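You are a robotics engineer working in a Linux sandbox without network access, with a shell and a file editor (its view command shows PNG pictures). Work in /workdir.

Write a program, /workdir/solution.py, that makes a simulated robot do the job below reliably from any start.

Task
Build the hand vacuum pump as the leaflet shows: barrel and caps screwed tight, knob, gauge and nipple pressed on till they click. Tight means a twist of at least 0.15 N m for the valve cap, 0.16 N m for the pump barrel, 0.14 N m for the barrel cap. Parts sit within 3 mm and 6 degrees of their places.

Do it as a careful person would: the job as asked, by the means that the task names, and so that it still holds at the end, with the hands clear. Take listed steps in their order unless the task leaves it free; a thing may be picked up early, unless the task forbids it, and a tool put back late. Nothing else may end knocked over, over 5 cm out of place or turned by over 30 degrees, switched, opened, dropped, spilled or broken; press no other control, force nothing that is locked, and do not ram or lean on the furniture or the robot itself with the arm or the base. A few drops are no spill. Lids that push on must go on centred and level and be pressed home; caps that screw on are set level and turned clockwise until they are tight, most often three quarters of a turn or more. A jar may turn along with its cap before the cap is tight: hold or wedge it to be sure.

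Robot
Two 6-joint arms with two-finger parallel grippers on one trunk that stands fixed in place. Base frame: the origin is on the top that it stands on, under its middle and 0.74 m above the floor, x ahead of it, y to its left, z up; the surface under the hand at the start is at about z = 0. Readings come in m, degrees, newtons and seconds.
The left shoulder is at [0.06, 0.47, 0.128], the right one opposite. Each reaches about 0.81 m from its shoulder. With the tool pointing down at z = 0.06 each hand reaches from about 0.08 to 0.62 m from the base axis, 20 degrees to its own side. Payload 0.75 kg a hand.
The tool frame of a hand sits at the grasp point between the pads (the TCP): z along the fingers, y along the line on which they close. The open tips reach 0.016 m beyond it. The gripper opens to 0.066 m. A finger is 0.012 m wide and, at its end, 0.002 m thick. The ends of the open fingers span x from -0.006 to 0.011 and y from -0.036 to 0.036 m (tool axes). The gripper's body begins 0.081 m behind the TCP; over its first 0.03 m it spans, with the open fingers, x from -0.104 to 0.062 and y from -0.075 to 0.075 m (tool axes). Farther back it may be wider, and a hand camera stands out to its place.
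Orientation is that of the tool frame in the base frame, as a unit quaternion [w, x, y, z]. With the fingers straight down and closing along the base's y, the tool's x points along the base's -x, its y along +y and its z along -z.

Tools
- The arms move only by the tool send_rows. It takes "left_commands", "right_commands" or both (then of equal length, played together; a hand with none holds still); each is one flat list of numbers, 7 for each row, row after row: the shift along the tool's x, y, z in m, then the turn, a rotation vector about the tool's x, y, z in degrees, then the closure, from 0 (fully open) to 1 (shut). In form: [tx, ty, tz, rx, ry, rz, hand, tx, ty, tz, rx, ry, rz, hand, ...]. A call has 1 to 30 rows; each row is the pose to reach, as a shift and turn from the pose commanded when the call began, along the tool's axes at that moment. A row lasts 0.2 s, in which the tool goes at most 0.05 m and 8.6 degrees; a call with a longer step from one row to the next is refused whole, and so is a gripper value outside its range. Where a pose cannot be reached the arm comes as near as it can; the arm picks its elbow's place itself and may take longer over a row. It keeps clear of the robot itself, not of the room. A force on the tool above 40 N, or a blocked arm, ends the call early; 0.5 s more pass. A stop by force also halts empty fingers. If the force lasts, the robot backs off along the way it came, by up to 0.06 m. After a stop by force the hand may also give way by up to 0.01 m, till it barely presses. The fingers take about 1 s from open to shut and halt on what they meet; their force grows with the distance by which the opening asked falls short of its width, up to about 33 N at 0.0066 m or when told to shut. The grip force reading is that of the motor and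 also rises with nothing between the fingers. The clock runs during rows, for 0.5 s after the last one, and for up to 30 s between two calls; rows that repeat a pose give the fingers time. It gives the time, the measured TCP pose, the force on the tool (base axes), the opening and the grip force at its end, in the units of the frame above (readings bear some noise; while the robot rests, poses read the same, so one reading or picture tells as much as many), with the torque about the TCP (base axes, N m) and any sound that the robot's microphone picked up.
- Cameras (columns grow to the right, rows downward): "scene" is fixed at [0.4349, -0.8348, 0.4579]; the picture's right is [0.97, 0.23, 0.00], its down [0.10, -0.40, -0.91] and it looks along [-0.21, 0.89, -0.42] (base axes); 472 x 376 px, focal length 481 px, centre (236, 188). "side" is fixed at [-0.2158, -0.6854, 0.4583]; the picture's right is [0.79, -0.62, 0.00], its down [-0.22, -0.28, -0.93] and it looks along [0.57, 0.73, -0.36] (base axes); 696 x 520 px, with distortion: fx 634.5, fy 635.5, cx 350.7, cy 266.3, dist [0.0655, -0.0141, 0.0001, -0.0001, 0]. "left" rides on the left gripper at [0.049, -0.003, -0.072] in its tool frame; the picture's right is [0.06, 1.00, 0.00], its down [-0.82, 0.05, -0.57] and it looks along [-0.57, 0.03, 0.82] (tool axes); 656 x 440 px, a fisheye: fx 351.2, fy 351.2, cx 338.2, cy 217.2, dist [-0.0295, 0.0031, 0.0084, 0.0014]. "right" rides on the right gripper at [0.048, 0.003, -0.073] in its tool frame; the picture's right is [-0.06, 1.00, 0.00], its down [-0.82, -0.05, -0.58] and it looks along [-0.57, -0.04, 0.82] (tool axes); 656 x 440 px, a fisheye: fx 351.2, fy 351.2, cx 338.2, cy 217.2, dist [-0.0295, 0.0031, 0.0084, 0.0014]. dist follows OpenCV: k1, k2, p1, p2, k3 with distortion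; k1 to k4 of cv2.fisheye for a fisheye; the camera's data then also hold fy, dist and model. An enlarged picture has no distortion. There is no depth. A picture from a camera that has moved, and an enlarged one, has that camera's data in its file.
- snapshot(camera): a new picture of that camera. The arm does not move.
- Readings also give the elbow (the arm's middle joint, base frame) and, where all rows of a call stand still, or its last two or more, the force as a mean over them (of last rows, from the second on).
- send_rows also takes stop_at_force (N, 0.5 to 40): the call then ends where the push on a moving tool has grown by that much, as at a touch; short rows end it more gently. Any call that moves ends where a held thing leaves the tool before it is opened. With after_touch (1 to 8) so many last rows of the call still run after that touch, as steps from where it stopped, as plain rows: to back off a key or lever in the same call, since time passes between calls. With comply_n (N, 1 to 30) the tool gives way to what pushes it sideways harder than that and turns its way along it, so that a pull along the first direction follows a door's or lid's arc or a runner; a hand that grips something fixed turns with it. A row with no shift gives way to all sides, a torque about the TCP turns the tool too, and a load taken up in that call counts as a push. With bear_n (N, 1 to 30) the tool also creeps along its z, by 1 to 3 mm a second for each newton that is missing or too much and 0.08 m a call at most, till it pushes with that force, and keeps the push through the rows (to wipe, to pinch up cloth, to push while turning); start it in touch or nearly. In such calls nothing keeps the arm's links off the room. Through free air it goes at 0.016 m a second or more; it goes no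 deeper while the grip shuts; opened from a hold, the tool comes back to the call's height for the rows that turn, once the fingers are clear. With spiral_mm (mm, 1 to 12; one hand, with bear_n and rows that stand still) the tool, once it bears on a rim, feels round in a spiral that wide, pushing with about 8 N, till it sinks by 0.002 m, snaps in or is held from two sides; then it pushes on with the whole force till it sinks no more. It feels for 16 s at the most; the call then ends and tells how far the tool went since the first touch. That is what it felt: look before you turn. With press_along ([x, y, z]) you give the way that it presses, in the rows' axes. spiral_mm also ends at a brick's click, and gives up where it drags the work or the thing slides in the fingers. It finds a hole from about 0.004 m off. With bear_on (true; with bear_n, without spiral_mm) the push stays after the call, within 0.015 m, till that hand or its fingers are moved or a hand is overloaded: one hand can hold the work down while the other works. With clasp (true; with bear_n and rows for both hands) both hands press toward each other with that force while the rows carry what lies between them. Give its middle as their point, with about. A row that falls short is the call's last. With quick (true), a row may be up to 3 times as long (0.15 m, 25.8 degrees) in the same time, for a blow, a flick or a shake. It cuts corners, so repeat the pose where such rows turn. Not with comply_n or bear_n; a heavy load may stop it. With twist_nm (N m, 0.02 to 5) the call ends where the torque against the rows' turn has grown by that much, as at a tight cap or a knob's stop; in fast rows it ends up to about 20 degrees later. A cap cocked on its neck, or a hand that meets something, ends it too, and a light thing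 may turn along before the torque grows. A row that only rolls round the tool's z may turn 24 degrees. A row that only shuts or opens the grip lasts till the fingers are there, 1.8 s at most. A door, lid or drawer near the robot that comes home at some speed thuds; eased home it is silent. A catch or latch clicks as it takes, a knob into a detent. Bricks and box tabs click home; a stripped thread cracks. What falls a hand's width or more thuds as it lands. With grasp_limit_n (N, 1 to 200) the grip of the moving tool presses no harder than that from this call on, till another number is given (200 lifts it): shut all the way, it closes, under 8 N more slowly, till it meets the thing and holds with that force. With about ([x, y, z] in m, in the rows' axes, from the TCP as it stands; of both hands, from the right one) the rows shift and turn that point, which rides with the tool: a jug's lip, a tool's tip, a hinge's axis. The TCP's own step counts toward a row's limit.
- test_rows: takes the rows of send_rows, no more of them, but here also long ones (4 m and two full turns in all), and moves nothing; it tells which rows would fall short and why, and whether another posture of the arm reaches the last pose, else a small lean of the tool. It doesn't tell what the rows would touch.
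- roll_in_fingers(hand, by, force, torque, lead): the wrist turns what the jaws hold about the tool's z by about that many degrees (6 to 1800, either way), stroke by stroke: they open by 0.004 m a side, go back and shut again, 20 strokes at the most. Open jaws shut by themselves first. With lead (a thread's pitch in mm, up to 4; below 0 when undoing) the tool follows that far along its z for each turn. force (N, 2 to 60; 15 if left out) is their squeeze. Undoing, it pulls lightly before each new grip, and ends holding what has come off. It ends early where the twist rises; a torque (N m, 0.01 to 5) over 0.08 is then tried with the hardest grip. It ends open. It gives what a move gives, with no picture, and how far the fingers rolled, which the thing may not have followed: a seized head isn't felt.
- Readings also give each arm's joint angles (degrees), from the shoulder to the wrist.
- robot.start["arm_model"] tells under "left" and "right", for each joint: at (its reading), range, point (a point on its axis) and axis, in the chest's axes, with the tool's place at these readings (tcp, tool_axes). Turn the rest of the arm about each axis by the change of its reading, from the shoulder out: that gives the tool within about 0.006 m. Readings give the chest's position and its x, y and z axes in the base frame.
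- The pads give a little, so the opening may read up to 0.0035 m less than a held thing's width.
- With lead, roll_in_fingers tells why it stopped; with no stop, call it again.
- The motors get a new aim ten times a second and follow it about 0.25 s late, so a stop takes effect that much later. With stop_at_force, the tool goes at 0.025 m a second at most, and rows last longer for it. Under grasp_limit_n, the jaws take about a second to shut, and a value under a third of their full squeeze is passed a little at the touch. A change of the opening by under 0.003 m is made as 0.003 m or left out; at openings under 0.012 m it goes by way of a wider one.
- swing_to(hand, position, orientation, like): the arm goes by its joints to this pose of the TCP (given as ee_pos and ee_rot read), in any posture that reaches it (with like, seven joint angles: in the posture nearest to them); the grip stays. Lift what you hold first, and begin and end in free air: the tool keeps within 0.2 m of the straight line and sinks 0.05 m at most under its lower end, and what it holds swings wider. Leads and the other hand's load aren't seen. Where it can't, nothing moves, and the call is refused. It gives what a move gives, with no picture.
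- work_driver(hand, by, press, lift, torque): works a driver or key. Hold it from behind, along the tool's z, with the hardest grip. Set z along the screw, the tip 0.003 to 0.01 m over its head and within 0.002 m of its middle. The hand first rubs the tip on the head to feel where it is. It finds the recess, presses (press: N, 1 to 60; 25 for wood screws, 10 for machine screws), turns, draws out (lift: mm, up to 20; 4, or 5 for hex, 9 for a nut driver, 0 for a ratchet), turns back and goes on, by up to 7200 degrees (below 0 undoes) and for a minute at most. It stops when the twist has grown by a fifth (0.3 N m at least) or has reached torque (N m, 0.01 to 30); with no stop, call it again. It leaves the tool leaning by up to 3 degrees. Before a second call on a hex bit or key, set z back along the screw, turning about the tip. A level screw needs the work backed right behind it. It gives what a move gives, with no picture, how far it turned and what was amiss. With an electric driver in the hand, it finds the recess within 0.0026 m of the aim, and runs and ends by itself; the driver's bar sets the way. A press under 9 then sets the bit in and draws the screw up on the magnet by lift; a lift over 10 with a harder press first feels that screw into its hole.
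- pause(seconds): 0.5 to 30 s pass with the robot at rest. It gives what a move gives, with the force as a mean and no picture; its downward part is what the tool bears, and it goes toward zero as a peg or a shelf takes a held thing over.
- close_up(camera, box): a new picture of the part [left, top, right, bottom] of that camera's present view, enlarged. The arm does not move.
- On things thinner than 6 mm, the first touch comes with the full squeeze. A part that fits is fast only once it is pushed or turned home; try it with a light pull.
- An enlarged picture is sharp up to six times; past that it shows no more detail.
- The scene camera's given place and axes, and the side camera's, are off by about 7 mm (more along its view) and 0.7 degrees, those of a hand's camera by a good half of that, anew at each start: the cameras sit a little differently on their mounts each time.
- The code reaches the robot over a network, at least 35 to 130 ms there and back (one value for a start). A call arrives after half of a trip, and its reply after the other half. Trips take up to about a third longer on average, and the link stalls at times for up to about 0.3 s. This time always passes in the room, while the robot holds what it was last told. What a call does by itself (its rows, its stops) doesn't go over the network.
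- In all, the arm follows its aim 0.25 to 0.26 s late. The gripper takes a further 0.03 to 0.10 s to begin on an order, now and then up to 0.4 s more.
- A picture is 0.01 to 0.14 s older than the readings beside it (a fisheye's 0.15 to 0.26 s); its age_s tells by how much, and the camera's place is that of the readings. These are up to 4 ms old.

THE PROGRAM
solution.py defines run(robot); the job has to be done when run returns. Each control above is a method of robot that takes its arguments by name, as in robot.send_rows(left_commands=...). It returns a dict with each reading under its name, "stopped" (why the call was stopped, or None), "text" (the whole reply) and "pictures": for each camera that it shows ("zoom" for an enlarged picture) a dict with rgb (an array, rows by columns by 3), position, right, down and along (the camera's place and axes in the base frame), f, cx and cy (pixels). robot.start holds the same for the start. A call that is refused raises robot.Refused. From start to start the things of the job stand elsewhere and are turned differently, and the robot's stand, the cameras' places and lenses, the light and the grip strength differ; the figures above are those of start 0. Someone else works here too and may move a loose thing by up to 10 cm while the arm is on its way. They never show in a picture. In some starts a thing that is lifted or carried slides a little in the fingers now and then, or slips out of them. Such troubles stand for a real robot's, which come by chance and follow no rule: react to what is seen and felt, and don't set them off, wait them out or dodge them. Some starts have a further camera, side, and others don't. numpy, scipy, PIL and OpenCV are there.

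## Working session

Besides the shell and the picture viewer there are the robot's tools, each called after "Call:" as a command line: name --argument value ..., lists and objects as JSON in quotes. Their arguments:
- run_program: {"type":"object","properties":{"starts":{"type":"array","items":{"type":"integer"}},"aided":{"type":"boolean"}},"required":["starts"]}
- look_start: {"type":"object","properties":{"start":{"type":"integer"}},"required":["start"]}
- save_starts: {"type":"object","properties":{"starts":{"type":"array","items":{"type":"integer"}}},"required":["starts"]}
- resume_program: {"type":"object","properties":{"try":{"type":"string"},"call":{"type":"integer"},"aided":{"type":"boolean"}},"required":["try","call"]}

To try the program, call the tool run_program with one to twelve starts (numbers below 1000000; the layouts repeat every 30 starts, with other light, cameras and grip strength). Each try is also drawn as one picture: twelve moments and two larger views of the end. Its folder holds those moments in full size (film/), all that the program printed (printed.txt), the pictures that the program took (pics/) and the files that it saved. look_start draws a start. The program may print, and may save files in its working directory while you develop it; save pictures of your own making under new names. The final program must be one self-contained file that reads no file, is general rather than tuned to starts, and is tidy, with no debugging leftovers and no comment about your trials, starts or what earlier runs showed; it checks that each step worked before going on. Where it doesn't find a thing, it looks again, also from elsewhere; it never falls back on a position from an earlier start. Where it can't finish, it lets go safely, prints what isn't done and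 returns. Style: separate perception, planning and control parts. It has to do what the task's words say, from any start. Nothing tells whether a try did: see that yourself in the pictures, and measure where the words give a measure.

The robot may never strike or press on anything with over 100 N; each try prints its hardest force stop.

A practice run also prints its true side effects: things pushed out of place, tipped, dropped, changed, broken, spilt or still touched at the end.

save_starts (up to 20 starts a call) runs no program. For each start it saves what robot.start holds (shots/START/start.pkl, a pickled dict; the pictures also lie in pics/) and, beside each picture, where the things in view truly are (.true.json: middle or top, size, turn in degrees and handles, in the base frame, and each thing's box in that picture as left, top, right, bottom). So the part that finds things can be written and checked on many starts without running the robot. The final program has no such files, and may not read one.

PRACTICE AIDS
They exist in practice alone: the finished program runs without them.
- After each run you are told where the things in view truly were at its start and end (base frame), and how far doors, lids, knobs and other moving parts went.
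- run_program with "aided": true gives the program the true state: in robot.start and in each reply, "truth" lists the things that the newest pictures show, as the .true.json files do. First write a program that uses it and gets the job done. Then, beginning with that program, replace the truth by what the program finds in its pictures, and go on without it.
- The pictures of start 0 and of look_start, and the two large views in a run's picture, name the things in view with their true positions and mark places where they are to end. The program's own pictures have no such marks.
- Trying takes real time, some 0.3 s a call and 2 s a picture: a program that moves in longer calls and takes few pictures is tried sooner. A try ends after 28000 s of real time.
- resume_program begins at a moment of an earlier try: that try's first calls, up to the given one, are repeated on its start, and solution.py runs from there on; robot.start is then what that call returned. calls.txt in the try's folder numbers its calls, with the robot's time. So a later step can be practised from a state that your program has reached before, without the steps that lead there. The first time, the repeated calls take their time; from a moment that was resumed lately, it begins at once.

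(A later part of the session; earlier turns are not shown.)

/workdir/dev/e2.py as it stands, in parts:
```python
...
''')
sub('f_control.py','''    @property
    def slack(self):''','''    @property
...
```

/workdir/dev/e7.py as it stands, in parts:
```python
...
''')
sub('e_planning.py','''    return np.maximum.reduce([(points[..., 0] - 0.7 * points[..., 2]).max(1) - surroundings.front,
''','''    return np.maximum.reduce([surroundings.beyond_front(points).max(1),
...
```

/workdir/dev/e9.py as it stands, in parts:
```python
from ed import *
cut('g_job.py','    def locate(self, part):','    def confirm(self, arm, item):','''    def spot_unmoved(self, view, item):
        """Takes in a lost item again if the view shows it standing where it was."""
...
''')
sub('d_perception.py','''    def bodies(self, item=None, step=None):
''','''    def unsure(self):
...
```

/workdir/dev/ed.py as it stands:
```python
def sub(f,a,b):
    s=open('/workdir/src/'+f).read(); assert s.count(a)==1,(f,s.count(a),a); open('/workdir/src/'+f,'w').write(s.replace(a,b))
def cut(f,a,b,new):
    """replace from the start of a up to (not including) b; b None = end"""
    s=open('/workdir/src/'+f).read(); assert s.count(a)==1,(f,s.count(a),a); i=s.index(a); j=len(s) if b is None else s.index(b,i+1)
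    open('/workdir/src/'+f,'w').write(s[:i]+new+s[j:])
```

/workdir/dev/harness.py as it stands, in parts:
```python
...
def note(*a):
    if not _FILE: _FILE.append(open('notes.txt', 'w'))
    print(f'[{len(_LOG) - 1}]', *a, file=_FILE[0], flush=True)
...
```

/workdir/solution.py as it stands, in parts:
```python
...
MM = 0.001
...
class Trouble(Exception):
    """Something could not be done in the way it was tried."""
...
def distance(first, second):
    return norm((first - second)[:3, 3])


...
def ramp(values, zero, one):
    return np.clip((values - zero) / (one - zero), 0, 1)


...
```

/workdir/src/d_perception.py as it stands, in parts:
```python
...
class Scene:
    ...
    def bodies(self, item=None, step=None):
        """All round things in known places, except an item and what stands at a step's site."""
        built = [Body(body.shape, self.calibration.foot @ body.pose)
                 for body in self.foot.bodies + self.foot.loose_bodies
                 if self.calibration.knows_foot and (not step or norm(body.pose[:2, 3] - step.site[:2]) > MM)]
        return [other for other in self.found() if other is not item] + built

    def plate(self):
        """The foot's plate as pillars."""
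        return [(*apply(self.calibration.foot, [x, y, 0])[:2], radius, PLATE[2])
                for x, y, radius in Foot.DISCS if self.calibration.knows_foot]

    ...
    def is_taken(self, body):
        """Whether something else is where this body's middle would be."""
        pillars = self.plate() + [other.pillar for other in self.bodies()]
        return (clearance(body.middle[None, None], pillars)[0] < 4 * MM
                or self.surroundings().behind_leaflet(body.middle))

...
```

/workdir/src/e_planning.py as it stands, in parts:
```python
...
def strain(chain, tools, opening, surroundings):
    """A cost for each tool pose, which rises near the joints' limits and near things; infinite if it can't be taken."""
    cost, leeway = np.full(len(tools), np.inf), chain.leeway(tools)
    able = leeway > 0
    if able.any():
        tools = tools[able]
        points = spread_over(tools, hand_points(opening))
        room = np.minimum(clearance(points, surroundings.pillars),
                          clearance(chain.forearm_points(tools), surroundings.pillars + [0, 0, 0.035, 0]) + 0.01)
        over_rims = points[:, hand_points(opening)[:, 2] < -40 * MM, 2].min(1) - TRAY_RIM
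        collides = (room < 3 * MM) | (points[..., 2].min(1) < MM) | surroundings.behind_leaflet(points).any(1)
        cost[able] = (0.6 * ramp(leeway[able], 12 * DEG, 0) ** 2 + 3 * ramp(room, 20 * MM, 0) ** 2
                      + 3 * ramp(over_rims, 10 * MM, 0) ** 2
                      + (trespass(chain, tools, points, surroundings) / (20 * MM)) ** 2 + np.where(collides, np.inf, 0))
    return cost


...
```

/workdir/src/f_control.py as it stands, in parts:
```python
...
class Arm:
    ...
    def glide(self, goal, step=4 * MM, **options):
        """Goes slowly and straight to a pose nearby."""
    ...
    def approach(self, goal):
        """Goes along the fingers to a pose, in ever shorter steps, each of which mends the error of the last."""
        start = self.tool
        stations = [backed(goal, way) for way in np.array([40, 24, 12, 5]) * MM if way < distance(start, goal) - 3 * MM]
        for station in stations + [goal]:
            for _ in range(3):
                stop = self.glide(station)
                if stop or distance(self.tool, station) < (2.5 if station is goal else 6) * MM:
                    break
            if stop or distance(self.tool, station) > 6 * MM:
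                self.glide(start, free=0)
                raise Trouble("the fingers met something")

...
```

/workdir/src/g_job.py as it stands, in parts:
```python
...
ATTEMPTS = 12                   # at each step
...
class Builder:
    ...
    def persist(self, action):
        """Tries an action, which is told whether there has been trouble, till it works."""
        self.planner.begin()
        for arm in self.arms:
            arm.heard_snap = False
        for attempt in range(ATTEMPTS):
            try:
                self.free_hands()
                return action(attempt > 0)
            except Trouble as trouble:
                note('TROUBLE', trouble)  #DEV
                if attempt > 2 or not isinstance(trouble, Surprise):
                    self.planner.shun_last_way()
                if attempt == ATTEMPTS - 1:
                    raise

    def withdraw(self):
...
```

```bash
cd /workdir; cat src/c_robot.py; cat dev/ed.py; cat dev/build.py; cat dev/rp5.py; ls dev; ls runs 2>/dev/null | tail -5; ls
```

```text
# ======================================================================================
# The robot: its arms' kinematics and its hands' shape
# ======================================================================================

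FULL_OPENING = 66 * MM
POINTING_DOWN = np.diag([-1.0, 1.0, -1.0])
PAD = 8 * MM        # from the TCP to the middle of the fingers' ends, and from there to their tips


def hand_axes(azimuth, pitch):
    """Fingers that close level and point down, leaning by the pitch toward the azimuth."""
    return leaning(azimuth, -pitch) @ POINTING_DOWN


def pitch_of(tool):
    return np.arctan2(-tool[2, 0], -tool[2, 2])


def fingertip_drop(pitch):
    """How far the fingers' lowest corner lies under the middle of their ends."""
    return PAD * np.cos(pitch) + 7 * MM * abs(np.sin(pitch))


def backed(tools, way):
    return tools @ pose(-UP * way)


class Chain:
    """An arm's joints: waist, shoulder, elbow, forearm roll, wrist and roll.  All zero is stretched ahead."""
    AXES = np.eye(3)[[2, 1, 1, 0, 1, 0]]
    STRETCHED = np.array([[0.0, 0, 1], [0, 1, 0], [-1, 0, 0]])
    LOWEST = np.array([-170, -150, 24, -110, 22, -168]) * DEG
    HIGHEST = np.array([170, -12, 150, 110, 120, 168]) * DEG

    def __init__(self, start, side):
        model = start["arm_model"][side]
        joints = np.array([model["point"][1], model["point"][3], model["point"][5], model["tcp"]])
        self.shoulder = joints[0] + start["chest position"]
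        self.outward = np.sign(self.shoulder[1])
        self.upper_arm, self.forearm, self.hand = norm(np.diff(joints, axis=0), axis=1)

    def forward(self, joints):
        """The tool's pose, and how it shifts and turns with each joint."""
        axes, point, hinges, points = np.eye(3), self.shoulder, [], []
        for angle, axis, link in zip(joints, self.AXES, (0, self.upper_arm, 0, self.forearm, 0, self.hand)):
            hinges.append(axes @ axis)
            points.append(point)
            axes = axes @ rotation(axis * angle)
            point = point + axes[:, 0] * link
        return pose(point, axes @ self.STRETCHED), np.hstack([np.cross(hinges, point - np.array(points)), hinges]).T

    def joints(self, tools):
        """The joint angles for tool poses; out of reach, the elbow's angle is zero."""
        wrist = tools[..., :3, 3] - self.hand * tools[..., :3, 2] - self.shoulder
        waist, span = np.arctan2(wrist[..., 1], wrist[..., 0]), norm(wrist, axis=-1)
        elbow = np.arccos(np.clip((span ** 2 - self.upper_arm ** 2 - self.forearm ** 2)
                                  / (2 * self.upper_arm * self.forearm), -1, 1))
        shoulder = -np.arcsin(wrist[..., 2] / span) - np.arctan2(
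            self.forearm * np.sin(elbow), self.upper_arm + self.forearm * np.cos(elbow))
        rest = np.swapaxes(leaning(waist, shoulder + elbow), -1, -2) @ tools[..., :3, :3] @ self.STRETCHED.T
        return np.stack([waist, shoulder, elbow, np.arctan2(rest[..., 1, 0], -rest[..., 2, 0]),
                         np.arccos(np.clip(rest[..., 0, 0], -1, 1)),
                         np.arctan2(rest[..., 0, 1], rest[..., 0, 2])], -1)

    def leeway(self, tools):
        """How far the joint nearest to its limit is from it; below zero where a pose can't be taken."""
        joints = self.joints(tools)
        return np.minimum(joints - self.LOWEST, self.HIGHEST - joints).min(-1)

    def elbow_swing(self, tools):
        """How far the upper arm's outer corner stands out to the side, beyond the shoulder."""
        joints = self.joints(tools)
        return self.outward * self.upper_arm * np.cos(joints[..., 1] - 11.3 * DEG) * np.sin(joints[..., 0])

    def forearm_points(self, tools):
        """Points on the underside of the wrist and the forearm."""
        waist, shoulder = self.joints(tools).T[:2, :, None]
        elbow = self.shoulder + self.upper_arm * (heading(waist[:, 0]) * np.cos(shoulder) - UP * np.sin(shoulder))
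        wrist = tools[:, :3, 3] - self.hand * tools[:, :3, 2]
        return np.linspace(wrist, elbow, 10, axis=1) - 45 * MM * UP

    def bearing(self, points):
        offsets = np.asarray(points) - self.shoulder
        return np.arctan2(offsets[..., 1], offsets[..., 0])


def finger_section(depth):
    """A finger's least x, greatest x and thickness, at a depth behind its tip."""
    knuckle = 7 * MM * (depth > 72 * MM)
    return -6 * MM - 0.1 * depth, 11 * MM + 0.1 * depth + knuckle, 3 * MM + 0.45 * depth


def hand_hides(points, eye, opening):
    """Which points lie behind the fingers, as seen from the hand's camera (all in the tool frame)."""
    rays = points - eye
    reach = np.minimum(1, 0.13 / norm(rays, axis=-1))
    hidden = np.zeros(points.shape[:-1], bool)
    for share in np.linspace(0.1, 1, 40):
        x, y, z = np.moveaxis(eye + rays * (reach * share)[..., None], -1, 0)
        least, greatest, thickness = finger_section(16 * MM - z)
        beside = abs(y) - opening / 2
        hidden |= ((z < 18 * MM) & (x > least - 2 * MM) & (x < greatest + 2 * MM)
                   & (beside > -0.5 * MM) & (beside < thickness + 2 * MM))
    return hidden


@functools.lru_cache(maxsize=32)
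def hand_points(opening):
    """Points on the fingers, the rail, the wrist and the cameras' housings, in the tool frame."""
    points = []
    for depth in np.linspace(0, 97 * MM, 11):
        flare, thickness = min(0.25 * depth, 16 * MM), min(finger_section(depth)[2], 40 * MM)
        points += [(x, side * (opening / 2 + y), 16 * MM - depth) for side in (-1, 1)
                   for x in np.linspace(-6 * MM - flare, 11 * MM + flare, 3) for y in (0, thickness)]
    boxes = [((-32, 28), (-75, 75), (-111, -81)), ((-35, 35), (-35, 35), (-220, -111)),
             ((-116, -50), (-25, 25), (-160, -92)), ((35, 62), (-13, 13), (-105, -59))]
    for box in boxes:
        grid = [np.linspace(least, greatest, (greatest - least) // 22 + 2) for least, greatest in box]
        points += [np.array(point) * MM for point in itertools.product(*grid)
                   if any(value in ends for value, ends in zip(point, box))]
    return np.array(points)
def sub(f,a,b):
    s=open('/workdir/src/'+f).read(); assert s.count(a)==1,(f,s.count(a),a); open('/workdir/src/'+f,'w').write(s.replace(a,b))
def cut(f,a,b,new):
    """replace from the start of a up to (not including) b; b None = end"""
    s=open('/workdir/src/'+f).read(); assert s.count(a)==1,(f,s.count(a),a); i=s.index(a); j=len(s) if b is None else s.index(b,i+1)
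    open('/workdir/src/'+f,'w').write(s[:i]+new+s[j:])
import sys; sys.path.insert(0,'/workdir/dev')
import load,re
s=load.source()
if 'final' in sys.argv:
    s='\n'.join(l for l in s.split('\n') if not l.endswith('#DEV'))
else:
    s+=open('/workdir/dev/harness.py').read()
    for a in sys.argv[1:]: s+='\n'+open(a).read()
compile(s,'solution.py','exec')
open('/workdir/solution.py','w').write(s); print(len(s.split('\n')),'lines')
from rp import *
sc=scene_from(rundir(40,170)[0],0); sc.front=0.426
part=INLET_VALVE
it=Item(part.shape,pose(np.array([287,7,26])*MM-UP*part.shape.height/2),part).turned_to(unit(np.array([-.97,-.23,0]))); sc.items.append(it)
print('local', apply(inv(sc.calibration.foot), [it.pose[:3,3], apply(it.pose,UP*part.shape.height)])/MM)
sur=sc.surroundings(it); ch=sc.calibration.chains['left']
for hold,along,azs in [(replace(part,play=7*MM),part.waists[0],it.azimuth+np.array([0,np.pi])),(replace(part.ends,play=7*MM),part.shape.height/2,it.azimuth+np.array([1,-1])*np.pi/2)]:
  for pitch in LEANS[1::2]:
    for az in azs:
      for depth in (9*MM,1.5*MM):
        g=fallen_grips(it,along,az,pitch,depth); pts=spread_over(g,hand_points(hold.opening))
        rooms=[clearance(pts,p[None])[0] for p in sur.pillars]; p=sur.pillars[np.argmin(rooms)]
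        print('open %.0f pitch %.0f az %.0f depth %.1f'%(hold.opening/MM,pitch/DEG,az/DEG,depth/MM),'leeway %.0f'%(ch.leeway(g)[0]/DEG),'room %.1f'%(min(rooms)/MM), (p/MM).round())
a1.py
a2.py
a3.py
an.py
b1.py
b2.py
b3.py
b4.py
b5.py
b6.py
b7.py
b8.py
b9.py
build.py
c1.py
c2.py
c9.py
cal.py
cal2.py
cal3.py
calviews.pkl
col.py
cs.py
drop1.py
dz.py
dz2.py
e1.py
e2.py
e3.py
e4.py
e5.py
e6.py
e7.py
e8.py
e9.py
ed.py
exp_base.py
foot_views.pkl
footg.pkl
fs.py
h1.py
harness.py
ih.py
img
j1.py
j2.py
j3.py
j4.py
j5.py
j6.py
k1.py
k2.py
k3.py
kin.py
kin_data.pkl
last.sh
lf.py
lg.py
load.py
match0.pkl
match1.pkl
mc1.py
mc2.py
mc3.py
mc4.py
montage.py
mv.py
o0.txt
o1.txt
only_survey.py
p0.py
p1.py
p2.py
parts_rec.pkl
plot.py
r1.py
r2.py
res.py
rp.py
rp2.py
rp3.py
rp4.py
rp5.py
s1.py
samples.pkl
scan0.pkl
scan1.pkl
slip.py
sp.py
sp2.py
st.py
sum.sh
t1.py
t2.py
t3.py
t4.py
t5.py
t6.py
t7.py
truth.py
tt.py
undef.py
v029
vis0.py
w1.py
x1.py
x2.py
x3.py
x4.py
x5.py
x6.py
x7.py
x8.py
x_base.py
x_model10.py
y1.py
y2.py
z1.py
z2.py
z3.py
z4.py
z5.py
z6.py
z7.py
040_start172
040_start173
040_start174
040_start175
040_start176
dev
pics
runs
shots
solution.py
src
start0
```

```bash
cat > /tmp/e1.py <<'EOF'
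from ed import *
sub('d_perception.py', """        pillars = self.plate() + [other.pillar for other in self.bodies()]
        return (clearance""", """        fixtures = [(x, y, radius + 15 * MM, 1) for x, y, radius, _ in self.FIXTURES]
        pillars = fixtures + self.plate() + [other.pillar for other in self.bodies()]
        return (clearance""")
sub('e_planning.py', """        collides = (room < 3 * MM) | (points""", """        collides = (room < 0.3 * MM) | (points""")
sub('e_planning.py', """                      + 3 * ramp(over_rims, 10 * MM, 0) ** 2
""", """                      + 12 * (room < 3 * MM) + 3 * ramp(over_rims, 10 * MM, 0) ** 2
""")
cut('f_control.py', """        for station in stations + [goal]:
""", """                self.glide(start, free=0)""", """        for rank, station in enumerate(stations + [goal]):
            for _ in range(3):
                stop = self.glide(station)
                miss = distance(self.tool, station)
                if stop or miss < (2.5 if station is goal else 6) * MM or (rank and miss > 8 * MM):
                    break
            if stop or miss > 6 * MM:
""")
sub('g_job.py', '''        """Tries an action, which is told whether there has been trouble, till it works."""
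''', '''        """Tries an action, which is told whether there has been trouble, till it works.
        A fit that breaks down on a poor picture counts as trouble too."""
''')
sub('g_job.py', """            except Trouble as trouble:
                note('TROUBLE', trouble)  #DEV""", """            except (Trouble, ValueError) as trouble:
                note('TROUBLE', trouble)  #DEV""")
sub('g_job.py', """                if attempt == ATTEMPTS - 1:
                    raise
""", """                if attempt == ATTEMPTS - 1:
                    raise Trouble(trouble)
""")
EOF
cd /workdir/dev; PYTHONPATH=. python3 /tmp/e1.py; cd ..; awk 'length>120 && !/#DEV/' src/*.py; python3 dev/build.py final; python3 dev/undef.py; grep -n "note(\|trace(\|#DEV\|truth" solution.py | head; cat dev/res.py; cat dev/harness.py
```

```text
2170 lines
undefined set()
unused ['run']
unused names ['_']
# one line per start: outcome from the notes and the last truth
import sys,glob,pickle,re
for d in sorted(glob.glob('/workdir/runs/%03d_start*'%int(sys.argv[1])),key=lambda d:int(d.split('start')[1])):
    n=open(d+'/notes.txt').read(); p=open(d+'/printed.txt').read().strip()
    tr=re.findall(r'TROUBLE (.*)',n)
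    print(d.split('_')[1],'slips',n.count('SLIP'),'caught',n.count('CAUGHT'),'troubles',len(tr),'|',p[:110],'|',re.findall(r'sim (\S+)',n))
    for t in dict.fromkeys(tr):
        if 'slipped' not in t: print('     ',tr.count(t),t)


# ---------------- development harness (not part of the final program) ----------------
import pickle as _pickle, time as _time, traceback as _traceback
np.set_printoptions(precision=2, suppress=True, linewidth=220, floatmode='fixed', sign=' ')
_LOG, _TRACE, _FILE = [], [], []
def note(*a):
    if not _FILE: _FILE.append(open('notes.txt', 'w'))
    print(f'[{len(_LOG) - 1}]', *a, file=_FILE[0], flush=True)
def trace(kind, **k):
    if 'view' in k:
        v = k.pop('view'); k['view'] = {n: x for n, x in vars(v).items() if n != 'rgb'}
    _TRACE.append((kind, len(_LOG) - 1, k))
_view_init = View.__init__
def _view_init2(self, picture, *a):
    _view_init(self, picture, *a); self.call = picture.get('call', 0)
View.__init__ = _view_init2
class _Log:
    def __init__(s, robot):
        s.r = robot; s.start = robot.start; s.Refused = robot.Refused; _LOG.append(('start', {}, s.strip(robot.start)))
    def strip(s, r):
        o = {k: v for k, v in r.items() if k != 'pictures'}
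        o['pictures'] = {c: {k: v for k, v in p.items() if k != 'rgb'} for c, p in r.get('pictures', {}).items()}
        return o
    def __getattr__(s, n):
        f = getattr(s.r, n)
        def g(**k):
            t = _time.time(); r = f(**k); o = s.strip(r); o['real'] = _time.time() - t; _LOG.append((n, k, o))
            for p in r.get('pictures', {}).values(): p['call'] = len(_LOG) - 1
            extra = [l for l in r['text'].split('\n') if l and not l.startswith(('time_s', 'left_', 'right_', 'chest', 'left j', 'right j', 'stops so far'))]
            if extra and n not in ('snapshot', 'close_up'): note(n, '>>', ' | '.join(extra))
            return r
        return g
def truth(name):
    for n, k, r in _LOG[::-1]:
        if 'truth' in r and r['pictures']:
            return [(t['centre'], t.get('yaw'), t.get('tilt'), t['foot_top_z']) for t in r['truth'] if t['name'] == name]
_run = run
def run(robot):
    t = _time.time()
    try: _run(_Log(robot))
    except Exception: note(_traceback.format_exc()); print('CRASH')
    finally:
        note('END real %.0f s, cpu %.0f s, sim %s' % (_time.time() - t, _time.process_time(), [r['time_s'] for n, k, r in _LOG if 'time_s' in r][-1]))
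        _pickle.dump((_LOG, _TRACE), open('log.pkl', 'wb'))
def nearest_truth(body):
    for n, k, r in _LOG[::-1]:
        if r.get('truth') and r['pictures']:
            t = min([t for t in r['truth'] if 'foot_top_z' in t] or [dict(name='-', centre=[9,9,9], foot_top_z=[0])], key=lambda t: norm(np.array(t['centre']) - body.middle))
            return 'TRUE %s %s z %.0f tilt %s' % (t['name'], ((body.middle - t['centre']) / MM).round(), t['foot_top_z'][0] / MM, t.get('tilt'))
    return ''
```

Call:
run_program --starts '[1000,1001,1002,1003,1004,1005,1006,1007,1008,1009,1010,1011]' --aided false

```text
start 1000: the program ran to its end; ended at 1164 s after 746 calls; force stops 0; side effects: none; picture: runs/041_start1000/film.png
truly, at the start (base frame, m): pump foot middle [0.344, -0.006, 0.018], turned -7.0 degrees; air filter middle [0.267, 0.214, 0.017], turned -90.0 degrees; inlet valve middle [0.355, 0.213, 0.017], turned -90.0 degrees; outlet valve middle [0.443, 0.213, 0.017], turned -90.0 degrees; piston spring middle [0.27, -0.182, 0.025], turned -90.0 degrees; piston middle [0.446, -0.182, 0.041], turned -90.0 degrees; valve cap middle [0.326, 0.462, 0.015], turned -173.0 degrees; valve cap middle [0.356, 0.309, 0.019], turned -90.0 degrees; pump barrel middle [0.446, -0.278, 0.049], turned -90.0 degrees; barrel cap middle [0.358, -0.278, 0.014], turned -90.0 degrees; pump knob middle [0.358, -0.182, 0.021], turned -90.0 degrees; vacuum gauge middle [0.27, -0.278, 0.019], turned -90.0 degrees; hose nipple middle [0.444, 0.309, 0.021], turned -90.0 degrees; pump valve tray middle [0.368, 0.261, 0.006], turned -90.0 degrees; hand pump leaflet middle [0.627, 0.31, 0.133], turned -90.0 degrees; pump barrel tray middle [0.37, -0.23, 0.006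], turned -90.0 degrees
truly, at the end (base frame, m): pump foot middle [0.344, -0.006, 0.018], turned -7.0 degrees; air filter middle [0.346, 0.013, 0.031], turned -93.0 degrees; inlet valve middle [0.28, 0.025, 0.031], turned -77.0 degrees; outlet valve middle [0.414, 0.008, 0.031], turned -129.0 degrees; piston spring middle [0.347, 0.012, 0.055], turned -24.0 degrees; piston middle [0.346, 0.013, 0.113], turned 159.0 degrees; valve cap middle [0.414, 0.009, 0.034], turned 86.0 degrees; valve cap middle [0.279, 0.026, 0.034], turned -146.0 degrees; pump barrel middle [0.346, 0.013, 0.063], turned -65.0 degrees; barrel cap middle [0.346, 0.013, 0.106], turned -89.0 degrees; pump knob middle [0.346, 0.013, 0.153], turned -95.0 degrees; vacuum gauge middle [0.379, -0.047, 0.039], turned 151.0 degrees; hose nipple middle [0.302, -0.038, 0.042], turned -72.0 degrees; dishcloth middle [0.323, -0.57, 0.018], its own corners [[0.313, -0.483, 0.003], [0.255, -0.606, 0.001], [0.365, -0.666, 0.001], [0.408, -0.456, 0.001]], 29% lying open; pump valve tray middle [0.368, 0.261, 0.006], turned -90.0 degrees; pump barrel tray middle [0.37, -0.23, 0.006], turned -90.0 degrees

start 1001: the program ran to its end; ended at 1124 s after 771 calls; force stops 0; side effects: none; picture: runs/041_start1001/film.png
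truly, at the start (base frame, m): pump foot middle [0.351, 0.094, 0.018], turned -60.0 degrees; air filter middle [0.27, 0.292, 0.017], turned -90.0 degrees; inlet valve middle [0.358, 0.292, 0.017], turned -90.0 degrees; outlet valve middle [0.446, 0.292, 0.017], turned -90.0 degrees; piston spring middle [0.27, -0.132, 0.025], turned -90.0 degrees; piston middle [0.446, -0.132, 0.041], turned -90.0 degrees; valve cap middle [0.294, 0.418, 0.019], turned 45.0 degrees; valve cap middle [0.358, 0.388, 0.019], turned -90.0 degrees; pump barrel middle [0.446, -0.228, 0.049], turned -90.0 degrees; barrel cap middle [0.358, -0.228, 0.014], turned -90.0 degrees; pump knob middle [0.358, -0.132, 0.021], turned -90.0 degrees; vacuum gauge middle [0.27, -0.228, 0.019], turned -90.0 degrees; hose nipple middle [0.446, 0.388, 0.021], turned -90.0 degrees; pump barrel tray middle [0.37, -0.18, 0.006], turned -90.0 degrees; pump valve tray middle [0.37, 0.34, 0.006], turned -90.0 degrees; hand pump leaflet middle [0.627, 0.36, 0.133], turned -90.0 degrees
truly, at the end (base frame, m): pump foot middle [0.351, 0.094, 0.018], turned -60.0 degrees; air filter middle [0.368, 0.103, 0.031], turned -160.0 degrees; inlet valve middle [0.337, 0.164, 0.031], turned -137.0 degrees; outlet valve middle [0.405, 0.046, 0.031], turned 174.0 degrees; piston spring middle [0.367, 0.102, 0.055], turned -66.0 degrees; piston middle [0.368, 0.104, 0.113], turned 34.0 degrees; valve cap middle [0.405, 0.046, 0.034], turned -99.0 degrees; valve cap middle [0.337, 0.164, 0.034], turned -163.0 degrees; pump barrel middle [0.368, 0.103, 0.063], turned -45.0 degrees; barrel cap middle [0.368, 0.103, 0.106], turned 106.0 degrees; pump knob middle [0.368, 0.104, 0.153], turned -158.0 degrees; vacuum gauge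 middle [0.339, 0.041, 0.039], turned -37.0 degrees; hose nipple middle [0.3, 0.108, 0.042], turned -150.0 degrees; dishcloth middle [0.323, -0.52, 0.018], its own corners [[0.313, -0.433, 0.003], [0.255, -0.556, 0.001], [0.365, -0.616, 0.001], [0.408, -0.406, 0.001]], 29% lying open; pump valve tray middle [0.37, 0.34, 0.006], turned -90.0 degrees; pump barrel tray middle [0.37, -0.18, 0.006], turned -90.0 degrees

start 1002: the program ran to its end; ended at 1334 s after 830 calls; force stops 0; side effects: none; picture: runs/041_start1002/film.png
truly, at the start (base frame, m): pump foot middle [0.329, -0.02, 0.018], turned -6.0 degrees; air filter middle [0.255, 0.175, 0.017], turned -88.0 degrees; inlet valve middle [0.343, 0.178, 0.017], turned -88.0 degrees; outlet valve middle [0.431, 0.181, 0.017], turned -88.0 degrees; piston spring middle [0.27, -0.232, 0.025], turned -90.0 degrees; piston middle [0.446, -0.232, 0.041], turned -90.0 degrees; valve cap middle [0.254, 0.385, 0.015], turned -54.0 degrees; valve cap middle [0.34, 0.274, 0.019], turned -88.0 degrees; pump barrel middle [0.446, -0.328, 0.049], turned -90.0 degrees; barrel cap middle [0.358, -0.328, 0.014], turned -90.0 degrees; pump knob middle [0.358, -0.232, 0.021], turned -90.0 degrees; vacuum gauge middle [0.27, -0.328, 0.019], turned -90.0 degrees; hose nipple middle [0.428, 0.277, 0.021], turned -88.0 degrees; pump valve tray middle [0.353, 0.226, 0.006], turned -88.0 degrees; pump barrel tray middle [0.37, -0.28, 0.006], turned -90.0 degrees; hand pump leaflet middle [0.632, 0.267, 0.133], turned -91.0 degrees
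truly, at the end (base frame, m): pump foot middle [0.329, -0.02, 0.018], turned -6.0 degrees; air filter middle [0.331, -0.002, 0.031], turned -90.0 degrees; inlet valve middle [0.264, 0.009, 0.031], turned -38.0 degrees; outlet valve middle [0.4, -0.005, 0.031], turned -130.0 degrees; piston spring middle [0.331, -0.002, 0.055], turned -97.0 degrees; piston middle [0.331, -0.001, 0.113], turned -73.0 degrees; valve cap middle [0.399, -0.004, 0.034], turned -152.0 degrees; valve cap middle [0.264, 0.009, 0.034], turned 57.0 degrees; pump barrel middle [0.331, -0.001, 0.063], turned -68.0 degrees; barrel cap middle [0.331, -0.001, 0.106], turned -64.0 degrees; pump knob middle [0.331, -0.001, 0.153], turned -79.0 degrees; vacuum gauge middle [0.365, -0.061, 0.039], turned 169.0 degrees; hose nipple middle [0.288, -0.053, 0.042], turned 176.0 degrees; dishcloth middle [0.322, -0.621, 0.018], its own corners [[0.313, -0.533, 0.003], [0.255, -0.656, 0.001], [0.365, -0.716, 0.001], [0.408, -0.507, 0.001]], 29% lying open; pump barrel tray middle [0.37, -0.28, 0.006], turned -90.0 degrees; pump valve tray middle [0.353, 0.226, 0.006], turned -88.0 degrees

start 1003: the program ran to its end; ended at 1073 s after 710 calls; force stops 0; side effects: none; picture: runs/041_start1003/film.png
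truly, at the start (base frame, m): pump foot middle [0.353, -0.055, 0.018], turned -163.0 degrees; air filter middle [0.22, 0.192, 0.017], turned -90.0 degrees; inlet valve middle [0.308, 0.192, 0.017], turned -90.0 degrees; outlet valve middle [0.396, 0.192, 0.017], turned -90.0 degrees; piston spring middle [0.22, -0.232, 0.025], turned -90.0 degrees; piston middle [0.396, -0.232, 0.041], turned -90.0 degrees; valve cap middle [0.257, 0.315, 0.019], turned -144.0 degrees; valve cap middle [0.308, 0.288, 0.019], turned -90.0 degrees; pump barrel middle [0.396, -0.328, 0.049], turned -90.0 degrees; barrel cap middle [0.308, -0.328, 0.014], turned -90.0 degrees; pump knob middle [0.308, -0.232, 0.021], turned -90.0 degrees; vacuum gauge middle [0.22, -0.328, 0.019], turned -90.0 degrees; hose nipple middle [0.396, 0.288, 0.021], turned -90.0 degrees; pump valve tray middle [0.32, 0.24, 0.006], turned -90.0 degrees; hand pump leaflet middle [0.585, 0.237, 0.133], turned -90.0 degrees; pump barrel tray middle [0.32, -0.28, 0.006], turned -90.0 degrees
truly, at the end (base frame, m): pump foot middle [0.353, -0.054, 0.018], turned -163.0 degrees; air filter middle [0.359, -0.072, 0.031], turned -72.0 degrees; inlet valve middle [0.425, -0.056, 0.031], turned -141.0 degrees; outlet valve middle [0.296, -0.097, 0.031], turned -98.0 degrees; piston spring middle [0.359, -0.073, 0.055], turned -70.0 degrees; piston middle [0.359, -0.072, 0.113], turned -52.0 degrees; valve cap middle [0.295, -0.097, 0.034], turned -151.0 degrees; valve cap middle [0.425, -0.056, 0.034], turned -168.0 degrees; pump barrel middle [0.359, -0.072, 0.063], turned -16.0 degrees; barrel cap middle [0.359, -0.072, 0.106], turned -63.0 degrees; pump knob middle [0.359, -0.072, 0.153], turned -60.0 degrees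; vacuum gauge middle [0.304, -0.031, 0.039], turned 1.0 degrees; hose nipple middle [0.378, -0.008, 0.042], turned 63.0 degrees; dishcloth middle [0.272, -0.621, 0.018], its own corners [[0.263, -0.533, 0.003], [0.205, -0.656, 0.001], [0.315, -0.716, 0.001], [0.358, -0.507, 0.001]], 29% lying open; pump barrel tray middle [0.32, -0.28, 0.006], turned -90.0 degrees; pump valve tray middle [0.32, 0.24, 0.006], turned -90.0 degrees

start 1004: the program ran to its end; ended at 1155 s after 766 calls; force stops 0; side effects: none; picture: runs/041_start1004/film.png
truly, at the start (base frame, m): pump foot middle [0.348, 0.085, 0.018], turned 87.0 degrees; air filter middle [0.25, 0.265, 0.017], turned -89.0 degrees; inlet valve middle [0.338, 0.266, 0.017], turned -89.0 degrees; outlet valve middle [0.426, 0.267, 0.017], turned -89.0 degrees; piston spring middle [0.27, -0.132, 0.025], turned -90.0 degrees; piston middle [0.446, -0.132, 0.041], turned -90.0 degrees; valve cap middle [0.283, 0.498, 0.015], turned 25.0 degrees; valve cap middle [0.337, 0.362, 0.019], turned -89.0 degrees; pump barrel middle [0.446, -0.228, 0.049], turned -90.0 degrees; barrel cap middle [0.358, -0.228, 0.014], turned -90.0 degrees; pump knob middle [0.358, -0.132, 0.021], turned -90.0 degrees; vacuum gauge middle [0.27, -0.228, 0.019], turned -90.0 degrees; hose nipple middle [0.425, 0.363, 0.021], turned -89.0 degrees; dishcloth middle [0.322, -0.521, 0.018], its own corners [[0.313, -0.433, 0.003], [0.255, -0.556, 0.001], [0.365, -0.616, 0.001], [0.408, -0.407, 0.001]], 29% lying open; pump valve tray middle [0.35, 0.314, 0.006], turned -89.0 degrees; hand pump leaflet middle [0.625, 0.372, 0.133], turned -89.0 degrees
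truly, at the end (base frame, m): pump foot middle [0.347, 0.085, 0.018], turned 86.0 degrees; air filter middle [0.328, 0.086, 0.031], turned -86.0 degrees; inlet valve middle [0.32, 0.018, 0.031], turned -74.0 degrees; outlet valve middle [0.329, 0.155, 0.031], turned -140.0 degrees; piston spring middle [0.328, 0.087, 0.055], turned -95.0 degrees; piston middle [0.328, 0.086, 0.113], turned -82.0 degrees; valve cap middle [0.329, 0.155, 0.034], turned -90.0 degrees; valve cap middle [0.32, 0.019, 0.034], turned -120.0 degrees; pump barrel middle [0.328, 0.087, 0.063], turned 84.0 degrees; barrel cap middle [0.328, 0.087, 0.106], turned 97.0 degrees; pump knob middle [0.328, 0.086, 0.153], turned 145.0 degrees; vacuum gauge middle [0.387, 0.123, 0.039], turned -153.0 degrees; hose nipple middle [0.382, 0.045, 0.042], turned 124.0 degrees; dishcloth middle [0.322, -0.521, 0.018], its own corners [[0.313, -0.433, 0.003], [0.255, -0.556, 0.001], [0.365, -0.616, 0.001], [0.408, -0.407, 0.001]], 29% lying open; pump valve tray middle [0.35, 0.314, 0.006], turned -89.0 degrees; pump barrel tray middle [0.37, -0.18, 0.006], turned -90.0 degrees

start 1005: the program ran to its end; ended at 1064 s after 724 calls; force stops 0; side effects: none; picture: runs/041_start1005/film.png
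truly, at the start (base frame, m): pump foot middle [0.38, -0.082, 0.018], turned -156.0 degrees; air filter middle [0.27, 0.142, 0.017], turned -90.0 degrees; inlet valve middle [0.358, 0.142, 0.017], turned -90.0 degrees; outlet valve middle [0.446, 0.142, 0.017], turned -90.0 degrees; piston spring middle [0.263, -0.29, 0.025], turned -89.0 degrees; piston middle [0.439, -0.287, 0.041], turned -89.0 degrees; valve cap middle [0.154, 0.21, 0.015], turned -113.0 degrees; valve cap middle [0.358, 0.238, 0.019], turned -90.0 degrees; pump barrel middle [0.44, -0.383, 0.049], turned -89.0 degrees; barrel cap middle [0.352, -0.384, 0.014], turned -89.0 degrees; pump knob middle [0.351, -0.288, 0.021], turned -89.0 degrees; vacuum gauge middle [0.264, -0.386, 0.019], turned -89.0 degrees; hose nipple middle [0.446, 0.238, 0.021], turned -90.0 degrees; pump valve tray middle [0.37, 0.19, 0.006], turned -90.0 degrees; pump barrel tray middle [0.363, -0.336, 0.006], turned -89.0 degrees; hand pump leaflet middle [0.627, 0.21, 0.133], turned -90.0 degrees
truly, at the end (base frame, m): pump foot middle [0.38, -0.082, 0.018], turned -156.0 degrees; air filter middle [0.388, -0.099, 0.031], turned -103.0 degrees; inlet valve middle [0.452, -0.076, 0.031], turned -67.0 degrees; outlet valve middle [0.327, -0.13, 0.031], turned -78.0 degrees; piston spring middle [0.388, -0.1, 0.055], turned -105.0 degrees; piston middle [0.388, -0.099, 0.113], turned -37.0 degrees; valve cap middle [0.327, -0.13, 0.034], turned -43.0 degrees; valve cap middle [0.452, -0.076, 0.034], turned -106.0 degrees; pump barrel middle [0.388, -0.099, 0.063], turned -21.0 degrees; barrel cap middle [0.388, -0.099, 0.106], turned -37.0 degrees; pump knob middle [0.388, -0.099, 0.153], turned -43.0 degrees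; vacuum gauge middle [0.329, -0.064, 0.039], turned 26.0 degrees; hose nipple middle [0.4, -0.033, 0.042], turned -74.0 degrees; pump barrel tray middle [0.363, -0.336, 0.006], turned -89.0 degrees; dishcloth middle [0.322, -0.671, 0.018], its own corners [[0.313, -0.583, 0.003], [0.255, -0.706, 0.001], [0.365, -0.766, 0.001], [0.408, -0.557, 0.001]], 29% lying open; pump valve tray middle [0.37, 0.19, 0.006], turned -90.0 degrees

start 1006: the program ran to its end; ended at 1128 s after 815 calls; force stops 0; side effects: none; picture: runs/041_start1006/film.png
truly, at the start (base frame, m): pump foot middle [0.346, 0.08, 0.018], turned -89.0 degrees; air filter middle [0.27, 0.292, 0.017], turned -90.0 degrees; inlet valve middle [0.358, 0.292, 0.017], turned -90.0 degrees; outlet valve middle [0.446, 0.292, 0.017], turned -90.0 degrees; piston spring middle [0.27, -0.132, 0.025], turned -90.0 degrees; piston middle [0.446, -0.132, 0.041], turned -90.0 degrees; valve cap middle [0.309, 0.372, 0.019], turned -19.0 degrees; valve cap middle [0.358, 0.388, 0.019], turned -90.0 degrees; pump barrel middle [0.446, -0.228, 0.049], turned -90.0 degrees; barrel cap middle [0.358, -0.228, 0.014], turned -90.0 degrees; pump knob middle [0.358, -0.132, 0.021], turned -90.0 degrees; vacuum gauge middle [0.27, -0.228, 0.019], turned -90.0 degrees; hose nipple middle [0.446, 0.388, 0.021], turned -90.0 degrees; pump barrel tray middle [0.37, -0.18, 0.006], turned -90.0 degrees; pump valve tray middle [0.37, 0.34, 0.006], turned -90.0 degrees; hand pump leaflet middle [0.627, 0.36, 0.133], turned -90.0 degrees
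truly, at the end (base frame, m): pump foot middle [0.346, 0.08, 0.018], turned -89.0 degrees; air filter middle [0.365, 0.08, 0.031], turned -142.0 degrees; inlet valve middle [0.368, 0.148, 0.031], turned -58.0 degrees; outlet valve middle [0.37, 0.012, 0.031], turned -39.0 degrees; piston spring middle [0.366, 0.08, 0.055], turned -150.0 degrees; piston middle [0.518, -0.059, 0.014], turned -32.0 degrees; valve cap middle [0.369, 0.148, 0.034], turned -132.0 degrees; valve cap middle [0.37, 0.012, 0.034], turned -141.0 degrees; pump barrel middle [0.365, 0.08, 0.063], turned -141.0 degrees; barrel cap middle [0.358, -0.228, 0.014], turned -90.0 degrees; pump knob middle [0.357, -0.131, 0.021], turned -89.0 degrees; vacuum gauge middle [0.27, -0.228, 0.019], turned -90.0 degrees; hose nipple middle [0.446, 0.388, 0.021], turned -90.0 degrees; dishcloth middle [0.322, -0.521, 0.018], its own corners [[0.313, -0.433, 0.003], [0.255, -0.556, 0.001], [0.365, -0.616, 0.001], [0.408, -0.407, 0.001]], 29% lying open; pump valve tray middle [0.37, 0.34, 0.006], turned -90.0 degrees; pump barrel tray middle [0.37, -0.18, 0.006], turned -90.0 degrees
Stopped, since no arm can stand the piston up.  Not done: piston, barrel cap, pump knob, hose nipple, vacuum gauge.

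start 1007: the program ran to its end; ended at 1157 s after 763 calls; force stops 0; side effects: none; picture: runs/041_start1007/film.png
truly, at the start (base frame, m): pump foot middle [0.38, -0.007, 0.018], turned 106.0 degrees; air filter middle [0.217, 0.19, 0.017], turned -90.0 degrees; inlet valve middle [0.305, 0.191, 0.017], turned -90.0 degrees; outlet valve middle [0.393, 0.191, 0.017], turned -90.0 degrees; piston spring middle [0.22, -0.232, 0.025], turned -90.0 degrees; piston middle [0.396, -0.232, 0.041], turned -90.0 degrees; valve cap middle [0.194, 0.281, 0.019], turned 143.0 degrees; valve cap middle [0.305, 0.287, 0.019], turned -90.0 degrees; pump barrel middle [0.396, -0.328, 0.049], turned -90.0 degrees; barrel cap middle [0.308, -0.328, 0.014], turned -90.0 degrees; pump knob middle [0.308, -0.232, 0.021], turned -90.0 degrees; vacuum gauge middle [0.22, -0.328, 0.019], turned -90.0 degrees; hose nipple middle [0.393, 0.287, 0.021], turned -90.0 degrees; pump valve tray middle [0.317, 0.239, 0.006], turned -90.0 degrees; pump barrel tray middle [0.32, -0.28, 0.006], turned -90.0 degrees; hand pump leaflet middle [0.577, 0.26, 0.133], turned -90.0 degrees
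truly, at the end (base frame, m): pump foot middle [0.38, -0.007, 0.018], turned 106.0 degrees; air filter middle [0.362, -0.012, 0.031], turned -58.0 degrees; inlet valve middle [0.376, -0.079, 0.031], turned 49.0 degrees; outlet valve middle [0.339, 0.052, 0.031], turned -107.0 degrees; piston spring middle [0.361, -0.012, 0.055], turned -116.0 degrees; piston middle [0.361, -0.012, 0.113], turned -83.0 degrees; valve cap middle [0.338, 0.052, 0.034], turned -166.0 degrees; valve cap middle [0.377, -0.079, 0.034], turned 23.0 degrees; pump barrel middle [0.361, -0.012, 0.063], turned -50.0 degrees; barrel cap middle [0.361, -0.012, 0.106], turned -93.0 degrees; pump knob middle [0.361, -0.012, 0.153], turned -108.0 degrees; vacuum gauge middle [0.404, 0.042, 0.039], turned -136.0 degrees; hose nipple middle [0.426, -0.033, 0.042], turned -83.0 degrees; dishcloth middle [0.272, -0.621, 0.018], its own corners [[0.263, -0.533, 0.003], [0.205, -0.656, 0.001], [0.315, -0.716, 0.001], [0.358, -0.507, 0.001]], 29% lying open; pump barrel tray middle [0.32, -0.28, 0.006], turned -90.0 degrees; pump valve tray middle [0.317, 0.239, 0.006], turned -90.0 degrees

start 1008: the program ran to its end; ended at 1146 s after 729 calls; force stops 0; side effects: none; picture: runs/041_start1008/film.png
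truly, at the start (base frame, m): pump foot middle [0.325, -0.05, 0.018], turned 117.0 degrees; air filter middle [0.263, 0.145, 0.017], turned -88.0 degrees; inlet valve middle [0.351, 0.148, 0.017], turned -88.0 degrees; outlet valve middle [0.439, 0.15, 0.017], turned -88.0 degrees; piston spring middle [0.27, -0.282, 0.025], turned -90.0 degrees; piston middle [0.446, -0.282, 0.041], turned -90.0 degrees; valve cap middle [0.23, 0.247, 0.019], turned -32.0 degrees; valve cap middle [0.349, 0.244, 0.019], turned -88.0 degrees; pump barrel middle [0.446, -0.378, 0.049], turned -90.0 degrees; barrel cap middle [0.358, -0.378, 0.014], turned -90.0 degrees; pump knob middle [0.358, -0.282, 0.021], turned -90.0 degrees; vacuum gauge middle [0.27, -0.378, 0.019], turned -90.0 degrees; hose nipple middle [0.437, 0.246, 0.021], turned -88.0 degrees; pump valve tray middle [0.362, 0.196, 0.006], turned -88.0 degrees; pump barrel tray middle [0.37, -0.33, 0.006], turned -90.0 degrees; hand pump leaflet middle [0.627, 0.21, 0.133], turned -90.0 degrees
truly, at the end (base frame, m): pump foot middle [0.325, -0.05, 0.018], turned 117.0 degrees; air filter middle [0.309, -0.059, 0.031], turned -86.0 degrees; inlet valve middle [0.336, -0.122, 0.031], turned 54.0 degrees; outlet valve middle [0.274, -0.001, 0.031], turned -104.0 degrees; piston spring middle [0.308, -0.059, 0.055], turned -103.0 degrees; piston middle [0.308, -0.059, 0.113], turned -58.0 degrees; valve cap middle [0.274, 0.0, 0.034], turned -69.0 degrees; valve cap middle [0.336, -0.121, 0.034], turned 30.0 degrees; pump barrel middle [0.308, -0.059, 0.063], turned -54.0 degrees; barrel cap middle [0.308, -0.059, 0.106], turned -48.0 degrees; pump knob middle [0.308, -0.059, 0.153], turned -84.0 degrees; vacuum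 gauge middle [0.34, 0.003, 0.039], turned -1.0 degrees; hose nipple middle [0.376, -0.067, 0.042], turned -136.0 degrees; pump barrel tray middle [0.37, -0.33, 0.006], turned -90.0 degrees; dishcloth middle [0.323, -0.67, 0.018], its own corners [[0.313, -0.583, 0.003], [0.255, -0.706, 0.001], [0.365, -0.766, 0.001], [0.408, -0.556, 0.001]], 29% lying open; pump valve tray middle [0.362, 0.196, 0.006], turned -88.0 degrees

start 1009: the program ran to its end; ended at 1071 s after 720 calls; force stops 0; side effects: none; picture: runs/041_start1009/film.png
truly, at the start (base frame, m): pump foot middle [0.314, -0.115, 0.018], turned -76.0 degrees; air filter middle [0.263, 0.088, 0.017], turned -91.0 degrees; inlet valve middle [0.351, 0.087, 0.017], turned -91.0 degrees; outlet valve middle [0.439, 0.085, 0.017], turned -91.0 degrees; piston spring middle [0.27, -0.332, 0.025], turned -90.0 degrees; piston middle [0.446, -0.332, 0.041], turned -90.0 degrees; valve cap middle [0.14, 0.135, 0.015], turned 13.0 degrees; valve cap middle [0.352, 0.183, 0.019], turned -91.0 degrees; pump barrel middle [0.446, -0.428, 0.049], turned -90.0 degrees; barrel cap middle [0.358, -0.428, 0.014], turned -90.0 degrees; pump knob middle [0.358, -0.332, 0.021], turned -90.0 degrees; vacuum gauge middle [0.27, -0.428, 0.019], turned -90.0 degrees; hose nipple middle [0.44, 0.181, 0.021], turned -91.0 degrees; pump valve tray middle [0.364, 0.134, 0.006], turned -91.0 degrees; hand pump leaflet middle [0.631, 0.158, 0.133], turned -90.0 degrees; pump barrel tray middle [0.37, -0.38, 0.006], turned -90.0 degrees
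truly, at the end (base frame, m): pump foot middle [0.314, -0.115, 0.018], turned -76.0 degrees; air filter middle [0.333, -0.11, 0.031], turned -128.0 degrees; inlet valve middle [0.32, -0.044, 0.031], turned -131.0 degrees; outlet valve middle [0.354, -0.174, 0.031], turned -88.0 degrees; piston spring middle [0.333, -0.11, 0.055], turned -81.0 degrees; piston middle [0.332, -0.11, 0.113], turned -67.0 degrees; valve cap middle [0.353, -0.175, 0.034], turned -1.0 degrees; valve cap middle [0.319, -0.043, 0.034], turned -167.0 degrees; pump barrel middle [0.332, -0.11, 0.063], turned -53.0 degrees; barrel cap middle [0.332, -0.11, 0.106], turned -69.0 degrees; pump knob middle [0.332, -0.11, 0.153], turned -63.0 degrees; vacuum gauge middle [0.288, -0.162, 0.039], turned 92.0 degrees; hose nipple middle [0.269, -0.087, 0.042], turned 156.0 degrees; pump barrel tray middle [0.37, -0.38, 0.006], turned -90.0 degrees; dishcloth middle [0.323, -0.72, 0.018], its own corners [[0.313, -0.633, 0.003], [0.255, -0.756, 0.001], [0.365, -0.816, 0.001], [0.408, -0.606, 0.001]], 29% lying open; pump valve tray middle [0.364, 0.134, 0.006], turned -91.0 degrees

start 1010: the program ran to its end; ended at 1058 s after 696 calls; force stops 0; side effects: none; picture: runs/041_start1010/film.png
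truly, at the start (base frame, m): pump foot middle [0.291, -0.001, 0.018], turned 153.0 degrees; air filter middle [0.22, 0.192, 0.017], turned -90.0 degrees; inlet valve middle [0.308, 0.192, 0.017], turned -90.0 degrees; outlet valve middle [0.396, 0.192, 0.017], turned -90.0 degrees; piston spring middle [0.22, -0.232, 0.025], turned -90.0 degrees; piston middle [0.396, -0.232, 0.041], turned -90.0 degrees; valve cap middle [0.12, 0.252, 0.015], turned -124.0 degrees; valve cap middle [0.308, 0.288, 0.019], turned -90.0 degrees; pump barrel middle [0.396, -0.328, 0.049], turned -90.0 degrees; barrel cap middle [0.308, -0.328, 0.014], turned -90.0 degrees; pump knob middle [0.308, -0.232, 0.021], turned -90.0 degrees; vacuum gauge middle [0.22, -0.328, 0.019], turned -90.0 degrees; hose nipple middle [0.396, 0.288, 0.021], turned -90.0 degrees; pump valve tray middle [0.32, 0.24, 0.006], turned -90.0 degrees; pump barrel tray middle [0.32, -0.28, 0.006], turned -90.0 degrees; hand pump leaflet middle [0.582, 0.27, 0.133], turned -90.0 degrees
truly, at the end (base frame, m): pump foot middle [0.29, -0.002, 0.018], turned 153.0 degrees; air filter middle [0.282, -0.019, 0.031], turned -56.0 degrees; inlet valve middle [0.341, -0.053, 0.031], turned 126.0 degrees; outlet valve middle [0.22, 0.008, 0.031], turned -83.0 degrees; piston spring middle [0.282, -0.019, 0.055], turned -83.0 degrees; piston middle [0.282, -0.019, 0.113], turned -62.0 degrees; valve cap middle [0.219, 0.008, 0.034], turned -95.0 degrees; valve cap middle [0.34, -0.053, 0.034], turned -180.0 degrees; pump barrel middle [0.282, -0.019, 0.063], turned -53.0 degrees; barrel cap middle [0.282, -0.019, 0.106], turned -54.0 degrees; pump knob middle [0.282, -0.019, 0.153], turned -60.0 degrees; vacuum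 gauge middle [0.271, 0.049, 0.039], turned 146.0 degrees; hose nipple middle [0.341, 0.014, 0.042], turned 28.0 degrees; dishcloth middle [0.273, -0.62, 0.018], its own corners [[0.263, -0.533, 0.003], [0.205, -0.656, 0.001], [0.315, -0.716, 0.001], [0.358, -0.506, 0.001]], 29% lying open; pump barrel tray middle [0.32, -0.28, 0.006], turned -90.0 degrees; pump valve tray middle [0.32, 0.24, 0.006], turned -90.0 degrees

start 1011: the program ran to its end; ended at 1060 s after 723 calls; force stops 0; side effects: none; picture: runs/041_start1011/film.png
truly, at the start (base frame, m): pump foot middle [0.335, -0.101, 0.018], turned 2.0 degrees; air filter middle [0.268, 0.088, 0.017], turned -90.0 degrees; inlet valve middle [0.356, 0.088, 0.017], turned -90.0 degrees; outlet valve middle [0.444, 0.088, 0.017], turned -90.0 degrees; piston spring middle [0.27, -0.332, 0.025], turned -90.0 degrees; piston middle [0.446, -0.332, 0.041], turned -90.0 degrees; valve cap middle [0.268, 0.184, 0.019], turned -90.0 degrees; valve cap middle [0.356, 0.184, 0.019], turned -90.0 degrees; pump barrel middle [0.446, -0.428, 0.049], turned -90.0 degrees; barrel cap middle [0.358, -0.428, 0.014], turned -90.0 degrees; pump knob middle [0.358, -0.332, 0.021], turned -90.0 degrees; vacuum gauge middle [0.27, -0.428, 0.019], turned -90.0 degrees; hose nipple middle [0.444, 0.184, 0.021], turned -90.0 degrees; pump valve tray middle [0.368, 0.136, 0.006], turned -90.0 degrees; pump barrel tray middle [0.37, -0.38, 0.006], turned -90.0 degrees; hand pump leaflet middle [0.627, 0.16, 0.133], turned -90.0 degrees
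truly, at the end (base frame, m): pump foot middle [0.335, -0.101, 0.018], turned 2.0 degrees; air filter middle [0.333, -0.083, 0.031], turned -82.0 degrees; inlet valve middle [0.266, -0.081, 0.031], turned -126.0 degrees; outlet valve middle [0.402, -0.076, 0.031], turned -114.0 degrees; piston middle [0.335, -0.082, 0.113], turned -68.0 degrees; valve cap middle [0.402, -0.076, 0.034], turned -91.0 degrees; valve cap middle [0.266, -0.081, 0.034], turned -156.0 degrees; pump barrel middle [0.334, -0.082, 0.063], turned -47.0 degrees; barrel cap middle [0.334, -0.082, 0.106], turned -75.0 degrees; pump knob middle [0.335, -0.082, 0.153], turned -61.0 degrees; vacuum gauge middle [0.376, -0.137, 0.039], turned -165.0 degrees; hose nipple middle [0.298, -0.14, 0.042], turned -52.0 degrees; pump barrel tray middle [0.37, -0.38, 0.006], turned -90.0 degrees; dishcloth middle [0.323, -0.72, 0.018], its own corners [[0.313, -0.633, 0.003], [0.255, -0.756, 0.001], [0.365, -0.816, 0.001], [0.408, -0.606, 0.001]], 29% lying open; pump valve tray middle [0.368, 0.136, 0.006], turned -90.0 degrees
```

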